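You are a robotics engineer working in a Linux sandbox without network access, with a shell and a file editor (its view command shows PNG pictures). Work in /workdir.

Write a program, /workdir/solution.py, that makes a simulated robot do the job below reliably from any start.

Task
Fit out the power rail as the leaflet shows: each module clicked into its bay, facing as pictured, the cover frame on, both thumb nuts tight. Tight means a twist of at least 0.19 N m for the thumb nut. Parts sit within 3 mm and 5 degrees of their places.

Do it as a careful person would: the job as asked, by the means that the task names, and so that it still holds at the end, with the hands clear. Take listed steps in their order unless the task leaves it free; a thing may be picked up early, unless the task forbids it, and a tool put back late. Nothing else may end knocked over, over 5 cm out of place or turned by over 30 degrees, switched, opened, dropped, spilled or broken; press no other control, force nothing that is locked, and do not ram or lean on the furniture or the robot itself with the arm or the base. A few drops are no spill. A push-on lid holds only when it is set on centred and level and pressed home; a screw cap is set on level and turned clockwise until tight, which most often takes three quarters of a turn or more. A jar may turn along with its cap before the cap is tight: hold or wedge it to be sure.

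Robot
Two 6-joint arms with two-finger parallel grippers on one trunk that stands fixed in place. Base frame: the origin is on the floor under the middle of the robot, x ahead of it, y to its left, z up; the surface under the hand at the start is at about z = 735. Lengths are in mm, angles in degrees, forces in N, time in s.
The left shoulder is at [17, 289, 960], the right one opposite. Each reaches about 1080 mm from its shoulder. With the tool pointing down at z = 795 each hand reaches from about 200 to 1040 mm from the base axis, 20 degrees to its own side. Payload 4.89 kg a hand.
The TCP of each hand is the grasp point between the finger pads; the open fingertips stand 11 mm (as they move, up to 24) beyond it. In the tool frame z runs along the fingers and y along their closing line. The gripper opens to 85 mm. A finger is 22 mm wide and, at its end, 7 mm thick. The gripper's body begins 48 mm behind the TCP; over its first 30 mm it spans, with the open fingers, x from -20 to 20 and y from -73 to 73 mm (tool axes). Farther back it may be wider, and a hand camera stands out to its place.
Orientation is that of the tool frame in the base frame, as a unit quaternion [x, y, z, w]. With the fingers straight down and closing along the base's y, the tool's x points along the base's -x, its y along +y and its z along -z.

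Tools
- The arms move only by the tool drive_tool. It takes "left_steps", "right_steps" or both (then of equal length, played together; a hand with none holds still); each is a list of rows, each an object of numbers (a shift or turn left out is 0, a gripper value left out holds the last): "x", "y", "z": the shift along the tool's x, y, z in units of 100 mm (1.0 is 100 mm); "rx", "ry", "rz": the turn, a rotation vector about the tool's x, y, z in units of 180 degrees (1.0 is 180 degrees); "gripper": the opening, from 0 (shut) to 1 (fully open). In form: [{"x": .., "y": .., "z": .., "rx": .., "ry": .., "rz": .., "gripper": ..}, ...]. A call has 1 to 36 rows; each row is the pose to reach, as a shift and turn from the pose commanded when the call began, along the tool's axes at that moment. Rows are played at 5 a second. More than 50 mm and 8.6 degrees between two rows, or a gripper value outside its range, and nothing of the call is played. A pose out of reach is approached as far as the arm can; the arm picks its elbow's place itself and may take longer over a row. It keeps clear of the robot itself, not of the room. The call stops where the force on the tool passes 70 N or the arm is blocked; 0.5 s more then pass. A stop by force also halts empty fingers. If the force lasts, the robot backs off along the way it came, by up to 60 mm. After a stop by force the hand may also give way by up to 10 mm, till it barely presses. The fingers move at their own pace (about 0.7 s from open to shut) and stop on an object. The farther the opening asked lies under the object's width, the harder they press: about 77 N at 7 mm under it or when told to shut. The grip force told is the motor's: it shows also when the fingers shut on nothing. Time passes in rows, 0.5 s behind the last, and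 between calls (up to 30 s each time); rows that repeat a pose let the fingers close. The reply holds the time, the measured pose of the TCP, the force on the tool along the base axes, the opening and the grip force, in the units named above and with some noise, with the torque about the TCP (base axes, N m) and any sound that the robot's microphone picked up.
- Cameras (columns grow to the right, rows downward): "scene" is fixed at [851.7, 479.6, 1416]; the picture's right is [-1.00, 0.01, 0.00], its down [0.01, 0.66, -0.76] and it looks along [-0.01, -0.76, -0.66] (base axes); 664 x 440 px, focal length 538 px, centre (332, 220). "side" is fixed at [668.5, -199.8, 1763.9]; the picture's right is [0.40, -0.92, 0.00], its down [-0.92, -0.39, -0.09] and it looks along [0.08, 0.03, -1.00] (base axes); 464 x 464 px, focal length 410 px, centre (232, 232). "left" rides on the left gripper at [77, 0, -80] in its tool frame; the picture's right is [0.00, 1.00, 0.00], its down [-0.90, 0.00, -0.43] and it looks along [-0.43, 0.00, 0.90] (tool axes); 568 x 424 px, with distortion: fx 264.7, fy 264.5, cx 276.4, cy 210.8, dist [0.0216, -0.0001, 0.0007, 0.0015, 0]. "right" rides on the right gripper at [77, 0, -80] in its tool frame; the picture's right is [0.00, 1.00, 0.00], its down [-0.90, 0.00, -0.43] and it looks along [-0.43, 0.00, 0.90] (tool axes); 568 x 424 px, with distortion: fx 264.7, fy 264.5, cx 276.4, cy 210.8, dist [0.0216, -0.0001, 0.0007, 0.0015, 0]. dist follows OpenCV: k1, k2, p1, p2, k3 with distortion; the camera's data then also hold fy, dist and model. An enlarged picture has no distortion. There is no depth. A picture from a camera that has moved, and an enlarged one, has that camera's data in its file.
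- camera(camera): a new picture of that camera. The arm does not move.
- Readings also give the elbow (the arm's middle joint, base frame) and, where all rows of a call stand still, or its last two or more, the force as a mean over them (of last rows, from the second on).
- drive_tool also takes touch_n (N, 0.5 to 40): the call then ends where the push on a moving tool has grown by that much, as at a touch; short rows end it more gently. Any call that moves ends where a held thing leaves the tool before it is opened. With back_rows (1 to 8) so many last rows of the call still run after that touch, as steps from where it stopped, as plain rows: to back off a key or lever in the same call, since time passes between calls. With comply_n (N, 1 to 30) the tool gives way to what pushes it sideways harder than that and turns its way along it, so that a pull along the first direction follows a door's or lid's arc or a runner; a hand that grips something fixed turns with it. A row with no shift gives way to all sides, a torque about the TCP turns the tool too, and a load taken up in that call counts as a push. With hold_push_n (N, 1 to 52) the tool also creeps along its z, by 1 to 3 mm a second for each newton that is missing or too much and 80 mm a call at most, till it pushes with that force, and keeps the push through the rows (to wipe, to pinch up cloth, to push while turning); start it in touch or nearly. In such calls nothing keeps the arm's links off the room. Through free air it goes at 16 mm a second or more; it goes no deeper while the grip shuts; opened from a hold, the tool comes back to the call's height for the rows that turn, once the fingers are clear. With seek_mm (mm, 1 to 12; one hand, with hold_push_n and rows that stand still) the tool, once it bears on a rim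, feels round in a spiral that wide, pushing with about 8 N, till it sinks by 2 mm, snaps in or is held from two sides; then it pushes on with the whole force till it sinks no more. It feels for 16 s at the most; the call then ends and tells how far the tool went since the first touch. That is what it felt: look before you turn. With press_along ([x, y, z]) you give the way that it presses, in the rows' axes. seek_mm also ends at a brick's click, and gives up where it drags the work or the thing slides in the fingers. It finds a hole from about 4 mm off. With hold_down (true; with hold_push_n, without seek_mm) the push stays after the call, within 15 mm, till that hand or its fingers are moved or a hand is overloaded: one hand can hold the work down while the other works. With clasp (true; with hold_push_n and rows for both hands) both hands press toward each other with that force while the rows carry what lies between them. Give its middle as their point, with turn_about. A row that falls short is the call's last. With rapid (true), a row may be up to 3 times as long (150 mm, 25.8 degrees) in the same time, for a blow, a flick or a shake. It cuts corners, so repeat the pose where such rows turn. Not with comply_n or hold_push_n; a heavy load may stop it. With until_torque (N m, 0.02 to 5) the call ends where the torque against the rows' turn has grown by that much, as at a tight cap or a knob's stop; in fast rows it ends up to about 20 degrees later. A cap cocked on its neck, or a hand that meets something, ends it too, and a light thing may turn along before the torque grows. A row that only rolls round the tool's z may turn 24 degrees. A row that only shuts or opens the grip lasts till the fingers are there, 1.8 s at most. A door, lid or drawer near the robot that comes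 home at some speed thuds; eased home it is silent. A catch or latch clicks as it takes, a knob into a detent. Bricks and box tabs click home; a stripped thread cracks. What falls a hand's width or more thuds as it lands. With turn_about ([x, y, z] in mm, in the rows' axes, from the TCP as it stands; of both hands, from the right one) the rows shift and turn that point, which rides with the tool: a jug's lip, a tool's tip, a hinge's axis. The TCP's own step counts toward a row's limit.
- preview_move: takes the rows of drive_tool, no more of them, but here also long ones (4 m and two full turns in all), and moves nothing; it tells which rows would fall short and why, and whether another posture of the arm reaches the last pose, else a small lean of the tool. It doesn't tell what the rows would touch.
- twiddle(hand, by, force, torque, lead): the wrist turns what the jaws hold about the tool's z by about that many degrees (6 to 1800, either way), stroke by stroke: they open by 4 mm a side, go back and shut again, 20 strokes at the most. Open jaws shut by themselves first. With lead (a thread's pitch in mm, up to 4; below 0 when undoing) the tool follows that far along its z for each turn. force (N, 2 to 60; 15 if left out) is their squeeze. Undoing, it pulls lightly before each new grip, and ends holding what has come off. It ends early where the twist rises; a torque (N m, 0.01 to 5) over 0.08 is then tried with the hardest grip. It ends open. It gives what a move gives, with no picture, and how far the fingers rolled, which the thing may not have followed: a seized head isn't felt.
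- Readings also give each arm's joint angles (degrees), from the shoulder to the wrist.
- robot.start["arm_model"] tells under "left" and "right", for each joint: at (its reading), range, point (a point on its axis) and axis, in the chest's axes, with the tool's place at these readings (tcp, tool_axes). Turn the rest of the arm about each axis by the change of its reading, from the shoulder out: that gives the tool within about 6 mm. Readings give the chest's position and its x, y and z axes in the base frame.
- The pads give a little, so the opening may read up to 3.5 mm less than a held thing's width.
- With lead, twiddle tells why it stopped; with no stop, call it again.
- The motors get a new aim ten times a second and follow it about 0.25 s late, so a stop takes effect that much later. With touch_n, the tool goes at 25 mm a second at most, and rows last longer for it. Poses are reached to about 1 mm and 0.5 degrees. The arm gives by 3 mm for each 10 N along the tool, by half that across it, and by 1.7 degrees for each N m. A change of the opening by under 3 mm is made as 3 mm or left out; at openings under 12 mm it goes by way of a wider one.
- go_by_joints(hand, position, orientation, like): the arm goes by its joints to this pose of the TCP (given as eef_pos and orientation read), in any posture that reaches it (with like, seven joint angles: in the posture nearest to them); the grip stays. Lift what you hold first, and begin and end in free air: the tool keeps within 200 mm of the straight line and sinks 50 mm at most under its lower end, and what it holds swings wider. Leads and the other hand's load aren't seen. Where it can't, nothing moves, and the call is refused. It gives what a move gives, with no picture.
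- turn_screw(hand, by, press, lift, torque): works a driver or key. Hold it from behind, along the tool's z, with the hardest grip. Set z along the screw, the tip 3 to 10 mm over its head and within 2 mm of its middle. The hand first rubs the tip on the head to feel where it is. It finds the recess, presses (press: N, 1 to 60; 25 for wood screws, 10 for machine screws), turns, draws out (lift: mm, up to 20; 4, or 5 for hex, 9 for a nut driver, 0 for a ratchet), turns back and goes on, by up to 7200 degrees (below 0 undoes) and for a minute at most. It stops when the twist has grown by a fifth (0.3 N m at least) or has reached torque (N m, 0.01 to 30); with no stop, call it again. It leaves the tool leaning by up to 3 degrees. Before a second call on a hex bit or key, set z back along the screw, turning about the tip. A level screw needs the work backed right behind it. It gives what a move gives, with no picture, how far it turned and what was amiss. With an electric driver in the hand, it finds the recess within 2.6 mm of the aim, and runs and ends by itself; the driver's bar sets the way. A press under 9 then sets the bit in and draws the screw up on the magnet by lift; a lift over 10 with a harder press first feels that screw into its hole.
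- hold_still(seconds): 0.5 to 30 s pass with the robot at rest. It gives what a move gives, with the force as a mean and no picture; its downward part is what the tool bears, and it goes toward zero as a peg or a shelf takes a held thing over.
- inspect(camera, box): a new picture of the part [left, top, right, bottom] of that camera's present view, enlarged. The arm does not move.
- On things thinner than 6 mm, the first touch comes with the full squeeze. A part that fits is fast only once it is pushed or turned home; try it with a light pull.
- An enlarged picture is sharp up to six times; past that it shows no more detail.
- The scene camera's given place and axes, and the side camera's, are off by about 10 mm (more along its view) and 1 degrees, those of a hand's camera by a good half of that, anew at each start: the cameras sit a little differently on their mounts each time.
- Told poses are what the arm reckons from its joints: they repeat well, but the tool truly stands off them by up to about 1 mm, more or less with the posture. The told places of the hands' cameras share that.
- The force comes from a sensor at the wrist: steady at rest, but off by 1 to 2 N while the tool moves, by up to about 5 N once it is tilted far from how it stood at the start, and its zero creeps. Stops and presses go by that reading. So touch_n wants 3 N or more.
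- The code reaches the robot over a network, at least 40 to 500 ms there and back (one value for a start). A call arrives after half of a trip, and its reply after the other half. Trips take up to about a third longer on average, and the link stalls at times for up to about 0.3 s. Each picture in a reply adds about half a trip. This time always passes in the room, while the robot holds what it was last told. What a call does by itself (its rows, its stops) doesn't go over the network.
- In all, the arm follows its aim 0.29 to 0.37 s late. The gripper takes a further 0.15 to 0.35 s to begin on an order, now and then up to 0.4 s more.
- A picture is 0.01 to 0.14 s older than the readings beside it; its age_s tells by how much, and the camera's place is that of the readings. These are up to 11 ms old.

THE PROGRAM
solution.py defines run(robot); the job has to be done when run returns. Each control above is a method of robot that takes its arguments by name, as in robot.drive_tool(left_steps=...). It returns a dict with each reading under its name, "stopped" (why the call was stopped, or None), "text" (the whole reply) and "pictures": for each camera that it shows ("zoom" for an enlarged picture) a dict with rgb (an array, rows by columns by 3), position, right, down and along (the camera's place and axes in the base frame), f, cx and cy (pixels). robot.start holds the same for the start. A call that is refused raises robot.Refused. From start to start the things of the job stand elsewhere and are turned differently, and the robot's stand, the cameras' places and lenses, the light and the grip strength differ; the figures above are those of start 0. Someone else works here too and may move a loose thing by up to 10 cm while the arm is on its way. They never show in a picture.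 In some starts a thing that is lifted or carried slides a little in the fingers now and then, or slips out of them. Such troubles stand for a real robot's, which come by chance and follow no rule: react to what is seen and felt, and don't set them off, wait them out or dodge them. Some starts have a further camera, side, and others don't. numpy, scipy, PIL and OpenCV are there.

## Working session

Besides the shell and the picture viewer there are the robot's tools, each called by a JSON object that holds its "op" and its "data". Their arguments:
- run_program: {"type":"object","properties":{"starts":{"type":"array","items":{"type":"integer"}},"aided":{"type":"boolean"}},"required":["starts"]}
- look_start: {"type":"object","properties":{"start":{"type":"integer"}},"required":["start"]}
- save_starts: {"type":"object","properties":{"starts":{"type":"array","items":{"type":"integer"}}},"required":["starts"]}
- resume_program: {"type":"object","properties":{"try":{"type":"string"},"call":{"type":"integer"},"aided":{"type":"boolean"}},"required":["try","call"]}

Start 0 reads:
time_s: 0.0
left_eef_pos: [640.5, 89.3, 989.5]
left_orientation: [0.001, 1.0, -0.001, 0.0]
left_ft_force: [0.0, 0.0, 0.0]
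left_moment: [0.0, 0.0, 0.0]
left_grip_width: 85.3
left_grip_force: 0.1
left_joint angles: [18.1, 25.0, 0.0, 81.9, 106.9, 89.9, 18.0]
left_elbow: [228.0, 358.0, 1344.9]
right_eef_pos: [632.9, -358.5, 1019.6]
right_orientation: [0.0, 1.0, -0.002, 0.001]
right_ft_force: [0.0, 0.0, 0.0]
right_moment: [0.0, 0.0, 0.0]
right_grip_width: 85.3
right_grip_force: 0.1
right_joint angles: [-7.2, 11.6, 0.0, 95.5, 107.2, 90.2, -7.2]
right_elbow: [144.9, -424.0, 1376.0]
chest position: [-0.0, 0.1, 960.0]
chest axes: [[1.0, 0.0, 0.0], [0.0, 1.0, 0.0], [0.0, 0.0, 1.0]]
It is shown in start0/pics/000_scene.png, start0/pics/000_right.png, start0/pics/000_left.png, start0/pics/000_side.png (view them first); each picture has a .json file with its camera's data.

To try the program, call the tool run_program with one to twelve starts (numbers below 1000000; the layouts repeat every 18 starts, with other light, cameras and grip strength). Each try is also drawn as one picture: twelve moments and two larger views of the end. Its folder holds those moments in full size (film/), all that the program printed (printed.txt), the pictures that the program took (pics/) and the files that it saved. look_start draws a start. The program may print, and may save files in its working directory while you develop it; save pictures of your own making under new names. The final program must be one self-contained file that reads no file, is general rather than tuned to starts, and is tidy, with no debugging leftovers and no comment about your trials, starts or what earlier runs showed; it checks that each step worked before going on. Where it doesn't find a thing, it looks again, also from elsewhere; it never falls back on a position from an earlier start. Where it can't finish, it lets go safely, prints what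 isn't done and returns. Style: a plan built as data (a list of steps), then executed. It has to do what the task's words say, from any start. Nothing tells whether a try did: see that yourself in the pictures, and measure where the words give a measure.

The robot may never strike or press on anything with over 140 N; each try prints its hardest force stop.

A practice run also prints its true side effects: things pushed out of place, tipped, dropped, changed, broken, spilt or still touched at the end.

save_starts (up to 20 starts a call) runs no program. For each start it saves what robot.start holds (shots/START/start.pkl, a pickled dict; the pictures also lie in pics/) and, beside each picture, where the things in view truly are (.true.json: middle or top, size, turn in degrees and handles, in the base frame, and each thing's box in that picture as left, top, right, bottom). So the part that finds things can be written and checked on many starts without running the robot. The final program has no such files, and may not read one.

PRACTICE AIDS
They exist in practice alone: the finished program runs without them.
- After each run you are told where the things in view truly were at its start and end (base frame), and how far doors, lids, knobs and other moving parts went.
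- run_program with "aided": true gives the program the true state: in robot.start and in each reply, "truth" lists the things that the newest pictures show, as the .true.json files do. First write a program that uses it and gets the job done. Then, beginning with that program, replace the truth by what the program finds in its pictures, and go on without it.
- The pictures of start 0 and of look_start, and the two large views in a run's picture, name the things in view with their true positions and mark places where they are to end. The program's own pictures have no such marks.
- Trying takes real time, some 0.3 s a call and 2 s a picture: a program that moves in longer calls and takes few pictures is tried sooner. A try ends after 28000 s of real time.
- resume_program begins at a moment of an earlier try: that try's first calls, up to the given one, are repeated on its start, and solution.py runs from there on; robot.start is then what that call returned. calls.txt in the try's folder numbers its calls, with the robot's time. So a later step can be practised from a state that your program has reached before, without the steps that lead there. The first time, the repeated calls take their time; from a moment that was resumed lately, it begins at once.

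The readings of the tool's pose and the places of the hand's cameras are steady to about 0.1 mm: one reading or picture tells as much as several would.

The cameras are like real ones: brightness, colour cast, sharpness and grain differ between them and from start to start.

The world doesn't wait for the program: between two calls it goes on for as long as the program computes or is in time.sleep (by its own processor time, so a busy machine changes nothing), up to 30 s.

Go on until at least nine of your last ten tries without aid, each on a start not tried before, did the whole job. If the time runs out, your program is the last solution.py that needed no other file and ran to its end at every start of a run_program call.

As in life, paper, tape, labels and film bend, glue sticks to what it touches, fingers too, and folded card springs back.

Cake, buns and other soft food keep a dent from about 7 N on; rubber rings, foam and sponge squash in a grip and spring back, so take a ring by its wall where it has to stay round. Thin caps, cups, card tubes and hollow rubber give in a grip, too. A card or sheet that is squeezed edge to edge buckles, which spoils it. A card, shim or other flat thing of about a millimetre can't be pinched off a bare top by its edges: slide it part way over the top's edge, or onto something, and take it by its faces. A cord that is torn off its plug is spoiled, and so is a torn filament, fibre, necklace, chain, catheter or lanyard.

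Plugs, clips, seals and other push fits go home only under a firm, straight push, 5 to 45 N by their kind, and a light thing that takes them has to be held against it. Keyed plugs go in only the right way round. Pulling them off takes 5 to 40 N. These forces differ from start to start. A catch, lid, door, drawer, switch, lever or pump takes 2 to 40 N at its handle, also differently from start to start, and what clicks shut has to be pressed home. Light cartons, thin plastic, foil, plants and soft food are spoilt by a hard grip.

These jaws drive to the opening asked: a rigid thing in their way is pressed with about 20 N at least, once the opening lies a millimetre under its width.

```bash
cd /workdir; ls -laR . | head -50; for f in start0/pics/*.json; do echo $f; cat $f; echo; done; nproc; free -g; python3 -V; pip list 2>/dev/null
```

```text
.:
total 16
drwxr-xr-x  4 agent agent 4096 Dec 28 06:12 .
drwxr-xr-x 22 root  root  4096 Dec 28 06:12 ..
drwxr-xr-x  2 agent agent 4096 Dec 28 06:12 pics
drwxr-xr-x  3 agent agent 4096 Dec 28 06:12 start0

./pics:
total 8
drwxr-xr-x 2 agent agent 4096 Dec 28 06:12 .
drwxr-xr-x 4 agent agent 4096 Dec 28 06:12 ..

./start0:
total 12
drwxr-xr-x 3 agent agent 4096 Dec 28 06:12 .
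drwxr-xr-x 4 agent agent 4096 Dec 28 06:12 ..
drwxr-xr-x 2 agent agent 4096 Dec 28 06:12 pics

./start0/pics:
total 1392
drwxr-xr-x 2 agent agent   4096 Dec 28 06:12 .
drwxr-xr-x 3 agent agent   4096 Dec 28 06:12 ..
-rw-r--r-- 1 agent agent    272 Jan  1  1970 000_left.json
-rw-r--r-- 1 agent agent 310255 Jan  1  1970 000_left.png
-rw-r--r-- 1 agent agent    270 Jan  1  1970 000_right.json
-rw-r--r-- 1 agent agent 290457 Jan  1  1970 000_right.png
-rw-r--r-- 1 agent agent    191 Jan  1  1970 000_scene.json
-rw-r--r-- 1 agent agent 421810 Jan  1  1970 000_scene.png
-rw-r--r-- 1 agent agent    194 Jan  1  1970 000_side.json
-rw-r--r-- 1 agent agent 375927 Jan  1  1970 000_side.png
start0/pics/000_left.json
{"position": [564.3, 89.7, 1068.9], "right": [0.0021, 1.0, -0.0013], "down": [0.9027, -0.0013, 0.4301], "along": [0.4301, -0.0021, -0.9027], "f": 264.7, "cx": 276.4, "cy": 210.8, "fy": 264.5, "dist": [0.0216, -0.0001, 0.0007, 0.0015, 0], "model": "radial", "age_s": 0.026}
start0/pics/000_right.json
{"position": [555.4, -358.6, 1100.3], "right": [0.001, 1.0, -0.0037], "down": [0.9019, 0.0007, 0.432], "along": [0.432, -0.0038, -0.9019], "f": 264.7, "cx": 276.4, "cy": 210.8, "fy": 264.5, "dist": [0.0216, -0.0001, 0.0007, 0.0015, 0], "model": "radial", "age_s": 0.034}
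start0/pics/000_scene.json
{"position": [851.7, 479.6, 1416.0], "right": [-1.0, 0.0095, 0.0], "down": [0.0062, 0.6551, -0.7555], "along": [-0.0072, -0.7555, -0.6551], "f": 538.1, "cx": 332.0, "cy": 220.0, "age_s": 0.1}
start0/pics/000_side.json
{"position": [668.5, -199.8, 1763.9], "right": [0.3955, -0.9185, 0.0], "down": [-0.915, -0.3941, -0.0861], "along": [0.079, 0.034, -0.9963], "f": 410.3, "cx": 232.0, "cy": 232.0, "age_s": 0.057}
2
               total        used        free      shared  buff/cache   available
Mem:               3           0           3           0           0           3
Swap:              0           0           0
Python 3.13.15
```

View /workdir/start0/pics/000_scene.png

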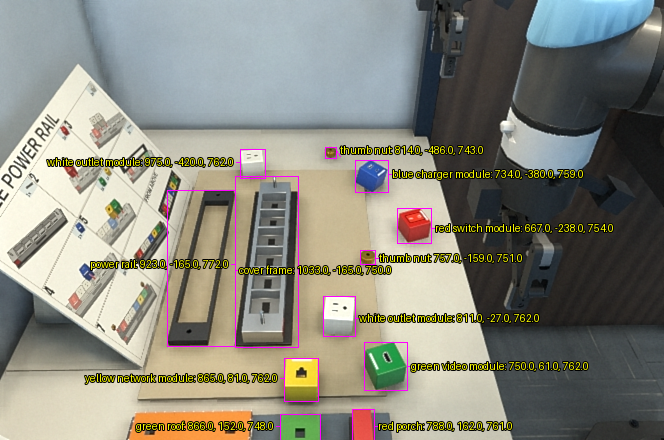

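View /workdir/start0/pics/000_right.png

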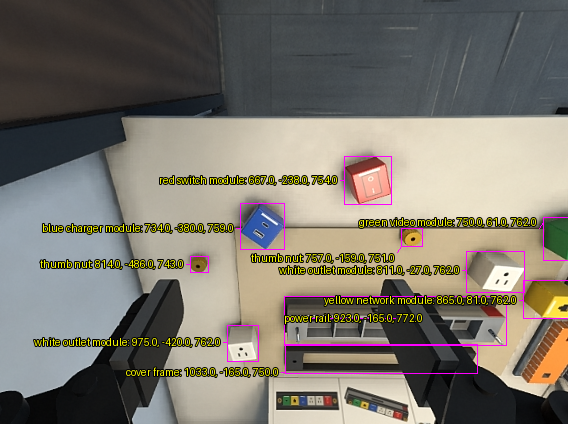

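View /workdir/start0/pics/000_left.png

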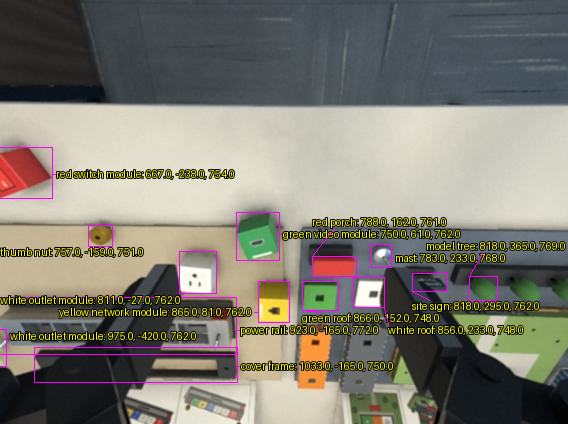

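View /workdir/start0/pics/000_side.png

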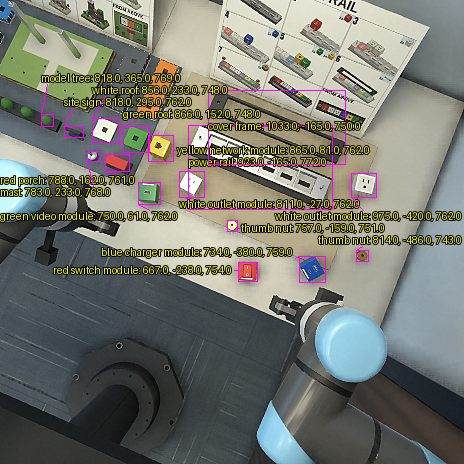

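{"op": "save_starts", "data": {"starts": [0,1,2,3,4,5,6,7,8,9,10,11,12,13,14,15,16,17]}}

```text
shots/0: start.pkl, pics/000_scene.true.json, pics/000_right.true.json, pics/000_left.true.json, pics/000_side.true.json
shots/1: start.pkl, pics/000_scene.true.json, pics/000_right.true.json, pics/000_left.true.json, pics/000_side.true.json
shots/2: start.pkl, pics/000_scene.true.json, pics/000_right.true.json, pics/000_left.true.json, pics/000_side.true.json
shots/3: start.pkl, pics/000_scene.true.json, pics/000_right.true.json, pics/000_left.true.json, pics/000_side.true.json
shots/4: start.pkl, pics/000_scene.true.json, pics/000_right.true.json, pics/000_left.true.json, pics/000_side.true.json
shots/5: start.pkl, pics/000_scene.true.json, pics/000_right.true.json, pics/000_left.true.json, pics/000_side.true.json
shots/6: start.pkl, pics/000_scene.true.json, pics/000_right.true.json, pics/000_left.true.json, pics/000_side.true.json
shots/7: start.pkl, pics/000_scene.true.json, pics/000_right.true.json, pics/000_left.true.json, pics/000_side.true.json
shots/8: start.pkl, pics/000_scene.true.json, pics/000_right.true.json, pics/000_left.true.json, pics/000_side.true.json
shots/9: start.pkl, pics/000_scene.true.json, pics/000_right.true.json, pics/000_left.true.json, pics/000_side.true.json
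shots/10: start.pkl, pics/000_scene.true.json, pics/000_right.true.json, pics/000_left.true.json, pics/000_side.true.json
shots/11: start.pkl, pics/000_scene.true.json, pics/000_right.true.json, pics/000_left.true.json, pics/000_side.true.json
shots/12: start.pkl, pics/000_scene.true.json, pics/000_right.true.json, pics/000_left.true.json, pics/000_side.true.json
shots/13: start.pkl, pics/000_scene.true.json, pics/000_right.true.json, pics/000_left.true.json, pics/000_side.true.json
shots/14: start.pkl, pics/000_scene.true.json, pics/000_right.true.json, pics/000_left.true.json, pics/000_side.true.json
shots/15: start.pkl, pics/000_scene.true.json, pics/000_right.true.json, pics/000_left.true.json, pics/000_side.true.json
shots/16: start.pkl, pics/000_scene.true.json, pics/000_right.true.json, pics/000_left.true.json, pics/000_side.true.json
shots/17: start.pkl, pics/000_scene.true.json, pics/000_right.true.json, pics/000_left.true.json, pics/000_side.true.json
```

```bash
cd /workdir; ls -R shots | head -40; python3 -c "
import numpy, scipy, cv2, PIL; print(numpy.__version__, scipy.__version__, cv2.__version__, PIL.__version__)"; python3 -c "import matplotlib"; python3 -c "import sklearn"; python3 -c "import torch"; which gcc g++ cc
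```

```text
shots:
0
1
10
11
12
13
14
15
16
17
2
3
4
5
6
7
8
9

shots/0:
pics
start.pkl

shots/0/pics:
000_left.json
000_left.png
000_left.true.json
000_right.json
000_right.png
000_right.true.json
000_scene.json
000_scene.png
000_scene.true.json
000_side.json
000_side.png
000_side.true.json

shots/1:
pics
2.3.5 1.16.1 4.12.0 12.3.0Traceback (most recent call last):
  File "<string>", line 1, in <module>
    import matplotlib
ModuleNotFoundError: No module named 'matplotlib'
Traceback (most recent call last):
  File "<string>", line 1, in <module>
    import sklearn
ModuleNotFoundError: No module named 'sklearn'
Traceback (most recent call last):
  File "<string>", line 1, in <module>
    import torch
ModuleNotFoundError: No module named 'torch'
which: no gcc in (/usr/local/sbin:/usr/local/bin:/usr/sbin:/usr/bin:/sbin:/bin)
which: no g++ in (/usr/local/sbin:/usr/local/bin:/usr/sbin:/usr/bin:/sbin:/bin)
which: no cc in (/usr/local/sbin:/usr/local/bin:/usr/sbin:/usr/bin:/sbin:/bin)
```

```bash
cd /workdir; cat shots/0/pics/000_scene.true.json; echo; python3 -c "
import pickle
d=pickle.load(open('shots/0/start.pkl','rb'))
for k,v in d.items():
    if k=='pictures':
        for c,p in v.items(): print(c,{a:(b if a!='rgb' else b.shape) for a,b in p.items()})
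    else: print(k, repr(v))
"
```

```text
{"time_s": 0.0, "things": [{"name": "power rail", "centre": [923.0, -165.0, 772.0], "size": [360.0, 84.0, 58.0], "yaw": -90.0, "tilt": 0, "foot_top_z": [743.0, 801.0], "box": [235, 176, 298, 347]}, {"name": "cover frame", "centre": [1033.0, -165.0, 750.0], "size": [352.0, 58.0, 14.0], "yaw": -90.0, "tilt": 0, "foot_top_z": [743.0, 757.0], "box": [167, 190, 235, 346]}, {"name": "red switch module", "centre": [667.0, -238.0, 754.0], "size": [44.0, 44.0, 38.0], "yaw": -70.0, "tilt": 0, "foot_top_z": [735.0, 773.0], "box": [397, 208, 431, 243]}, {"name": "white outlet module", "centre": [811.0, -27.0, 762.0], "size": [44.0, 44.0, 38.0], "yaw": -96.0, "tilt": 0, "foot_top_z": [743.0, 781.0], "box": [323, 296, 355, 336]}, {"name": "white outlet module", "centre": [975.0, -420.0, 762.0], "size": [44.0, 44.0, 38.0], "yaw": -81.0, "tilt": 0, "foot_top_z": [743.0, 781.0], "box": [240, 149, 265, 178]}, {"name": "blue charger module", "centre": [734.0, -380.0, 759.0], "size": [44.0, 44.0, 38.0], "yaw": -125.0, "tilt": 12, "foot_top_z": [735.0, 784.0], "box": [355, 160, 388, 192]}, {"name": "yellow network module", "centre": [865.0, 81.0, 762.0], "size": [44.0, 44.0, 38.0], "yaw": -1.0, "tilt": 0, "foot_top_z": [743.0, 781.0], "box": [284, 358, 318, 401]}, {"name": "green video module", "centre": [750.0, 61.0, 762.0], "size": [44.0, 44.0, 38.0], "yaw": 108.0, "tilt": 0, "foot_top_z": [743.0, 781.0], "box": [364, 342, 407, 390]}, {"name": "thumb nut", "centre": [757.0, -159.0, 751.0], "size": [26.0, 26.0, 16.0], "yaw": 2.0, "tilt": 0, "foot_top_z": [743.0, 759.0], "box": [360, 250, 375, 264]}, {"name": "thumb nut", "centre": [814.0, -486.0, 743.0], "size": [26.0, 26.0, 16.0], "yaw": -24.0, "tilt": 0, "foot_top_z": [735.0, 751.0], "box": [325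, 147, 336, 158]}, {"name": "red porch", "centre": [788.0, 162.0, 761.0], "size": [54.0, 24.0, 37.0], "yaw": -90.0, "tilt": 0, "foot_top_z": [743.0, 780.0], "box": [352, 409, 374, 440]}, {"name": "mast", "centre": [783.0, 233.0, 768.0], "size": [24.0, 24.0, 50.0], "yaw": 0.0, "tilt": 0, "foot_top_z": [743.0, 793.0]}, {"name": "green roof", "centre": [866.0, 152.0, 748.0], "size": [50.0, 50.0, 10.0], "yaw": -90.0, "tilt": 0, "foot_top_z": [743.0, 753.0], "box": [280, 414, 320, 440]}, {"name": "site sign", "centre": [818.0, 295.0, 762.0], "size": [42.0, 6.0, 38.0], "yaw": -90.0, "tilt": 0, "foot_top_z": [743.0, 781.0]}, {"name": "white roof", "centre": [856.0, 233.0, 748.0], "size": [50.0, 50.0, 10.0], "yaw": -90.0, "tilt": 0, "foot_top_z": [743.0, 753.0]}, {"name": "model tree", "centre": [818.0, 365.0, 769.0], "size": [24.0, 24.0, 52.0], "yaw": -90.0, "tilt": 0, "foot_top_z": [743.0, 795.0]}]}
stopped None
text 'time_s: 0.0\nleft_eef_pos: [640.5, 89.3, 989.5]\nleft_orientation: [0.001, 1.0, -0.001, 0.0]\nleft_ft_force: [0.0, 0.0, 0.0]\nleft_moment: [0.0, 0.0, 0.0]\nleft_grip_width: 85.3\nleft_grip_force: 0.1\nleft_joint angles: [18.1, 25.0, 0.0, 81.9, 106.9, 89.9, 18.0]\nleft_elbow: [228.0, 358.0, 1344.9]\nright_eef_pos: [632.9, -358.5, 1019.6]\nright_orientation: [0.0, 1.0, -0.002, 0.001]\nright_ft_force: [0.0, 0.0, 0.0]\nright_moment: [0.0, 0.0, 0.0]\nright_grip_width: 85.3\nright_grip_force: 0.1\nright_joint angles: [-7.2, 11.6, 0.0, 95.5, 107.2, 90.2, -7.2]\nright_elbow: [144.9, -424.0, 1376.0]\nchest position: [-0.0, 0.1, 960.0]\nchest axes: [[1.0, 0.0, 0.0], [0.0, 1.0, 0.0], [0.0, 0.0, 1.0]]'
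time_s 0.0
left_eef_pos [640.5, 89.3, 989.5]
left_orientation [0.001, 1.0, -0.001, 0.0]
left_ft_force [0.0, 0.0, 0.0]
left_moment [0.0, 0.0, 0.0]
left_grip_width 85.3
left_grip_force 0.1
left_joint angles [18.1, 25.0, 0.0, 81.9, 106.9, 89.9, 18.0]
left_elbow [228.0, 358.0, 1344.9]
right_eef_pos [632.9, -358.5, 1019.6]
right_orientation [0.0, 1.0, -0.002, 0.001]
right_ft_force [0.0, 0.0, 0.0]
right_moment [0.0, 0.0, 0.0]
right_grip_width 85.3
right_grip_force 0.1
right_joint angles [-7.2, 11.6, 0.0, 95.5, 107.2, 90.2, -7.2]
right_elbow [144.9, -424.0, 1376.0]
chest position [-0.0, 0.1, 960.0]
chest axes [[1.0, 0.0, 0.0], [0.0, 1.0, 0.0], [0.0, 0.0, 1.0]]
scene {'position': array([ 851.7,  479.6, 1416. ]), 'right': array([-1.    ,  0.0095,  0.    ]), 'down': array([ 0.0062,  0.6551, -0.7555]), 'along': array([-0.0072, -0.7555, -0.6551]), 'f': 538.1, 'cx': 332.0, 'cy': 220.0, 'age_s': 0.1, 'rgb': (440, 664, 3)}
right {'position': array([ 555.4, -358.6, 1100.3]), 'right': array([ 0.001 ,  1.    , -0.0037]), 'down': array([9.019e-01, 7.000e-04, 4.320e-01]), 'along': array([ 0.432 , -0.0038, -0.9019]), 'f': 264.7, 'cx': 276.4, 'cy': 210.8, 'fy': 264.5, 'dist': array([ 0.0216, -0.0001,  0.0007,  0.0015,  0.    ]), 'model': 'radial', 'age_s': 0.034, 'rgb': (424, 568, 3)}
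left {'position': array([ 564.3,   89.7, 1068.9]), 'right': array([ 0.0021,  1.    , -0.0013]), 'down': array([ 0.9027, -0.0013,  0.4301]), 'along': array([ 0.4301, -0.0021, -0.9027]), 'f': 264.7, 'cx': 276.4, 'cy': 210.8, 'fy': 264.5, 'dist': array([ 0.0216, -0.0001,  0.0007,  0.0015,  0.    ]), 'model': 'radial', 'age_s': 0.026, 'rgb': (424, 568, 3)}
side {'position': array([ 668.5, -199.8, 1763.9]), 'right': array([ 0.3955, -0.9185,  0.    ]), 'down': array([-0.915 , -0.3941, -0.0861]), 'along': array([ 0.079 ,  0.034 , -0.9963]), 'f': 410.3, 'cx': 232.0, 'cy': 232.0, 'age_s': 0.057, 'rgb': (464, 464, 3)}
arm_model {'left': {'at': [18.07, 24.98, 0.0, 81.88, 106.86, 89.95, 18.01], 'range': [[-170.0, 170.0], [-95.0, 112.0], [0.0, 0.0], [2.0, 164.0], [-66.0, 273.0], [-170.0, 170.0], [-175.0, 175.0]], 'point': [[60.0, 420.0, 0.0], [17.2, 288.8, 0.0], [17.2, 288.8, 0.0], [228.4, 357.7, 385.3], [585.1, 241.3, 271.6], [545.7, 120.6, 271.6], [640.8, 89.5, 171.6]], 'axis': [[0.0, 0.0, -1.0], [0.3101, 0.9507, 0.0], [0.0, 0.0, 0.0], [0.3101, 0.9507, 0.0], [-0.3101, -0.9507, 0.0], [0.9507, -0.3101, 0.0], [0.0003, 0.0009, 1.0]], 'slides': [False, False, False, False, False, False, False], 'tcp': [640.7, 89.4, 29.5], 'tool_axes': [[-1.0, 0.0009, 0.0003], [0.0009, 1.0, -0.0009], [-0.0003, -0.0009, -1.0]]}, 'right': {'at': [-7.25, 11.57, 0.0, 95.49, 107.2, 90.17, -7.25], 'range': [[-170.0, 170.0], [-95.0, 112.0], [0.0, 0.0], [2.0, 164.0], [-66.0, 273.0], [-170.0, 170.0], [-175.0, 175.0]], 'point': [[60.0, -420.0, 0.0], [77.4, -283.1, 0.0], [77.4, -283.1, 0.0], [145.4, -423.8, 416.4], [517.2, -471.1, 301.4], [533.2, -345.1, 301.4], [632.6, -358.0, 201.7]], 'axis': [[0.0, 0.0, 1.0], [0.1261, 0.992, 0.0], [0.0, 0.0, 0.0], [0.1261, 0.992, 0.0], [-0.1261, -0.992, 0.0], [-0.992, 0.1261, -0.0025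], [0.0022, -0.0032, -1.0]], 'slides': [False, False, False, False, False, False, False], 'tcp': [632.9, -358.5, 59.6], 'tool_axes': [[-1.0, 0.0, -0.0022], [0.0, 1.0, -0.0032], [0.0022, -0.0032, -1.0]]}}
```

```bash
cd /workdir; mkdir -p v; cat > mont.py <<'E'
import sys
from PIL import Image, ImageDraw
def mont(files,out,cols,scale=1.0,labels=None):
    ims=[Image.open(f).convert('RGB') if isinstance(f,str) else Image.fromarray(f) for f in files]
    ims=[i.resize((int(i.width*scale),int(i.height*scale)),Image.LANCZOS) if scale!=1 else i for i in ims]
    w=max(i.width for i in ims);h=max(i.height for i in ims)
    rows=(len(ims)+cols-1)//cols
    M=Image.new('RGB',(w*cols,h*rows))
    for k,i in enumerate(ims):
        M.paste(i,((k%cols)*w,(k//cols)*h))
        l=labels[k] if labels else (files[k][-34:] if isinstance(files[k],str) else str(k))
        d=ImageDraw.Draw(M); d.rectangle([(k%cols)*w,(k//cols)*h,(k%cols)*w+6*len(l)+4,(k//cols)*h+12],fill=(0,0,0)); d.text(((k%cols)*w+2,(k//cols)*h),l,fill=(255,255,0))
    M.save(out)
if __name__=='__main__':
    mont(sys.argv[4:],sys.argv[1],int(sys.argv[2]),float(sys.argv[3]))
E
python3 mont.py v/a.png 3 1 shots/{0..8}/pics/000_scene.png; python3 mont.py v/b.png 3 1 shots/{9..17}/pics/000_scene.png
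```

```text
(no output)
```

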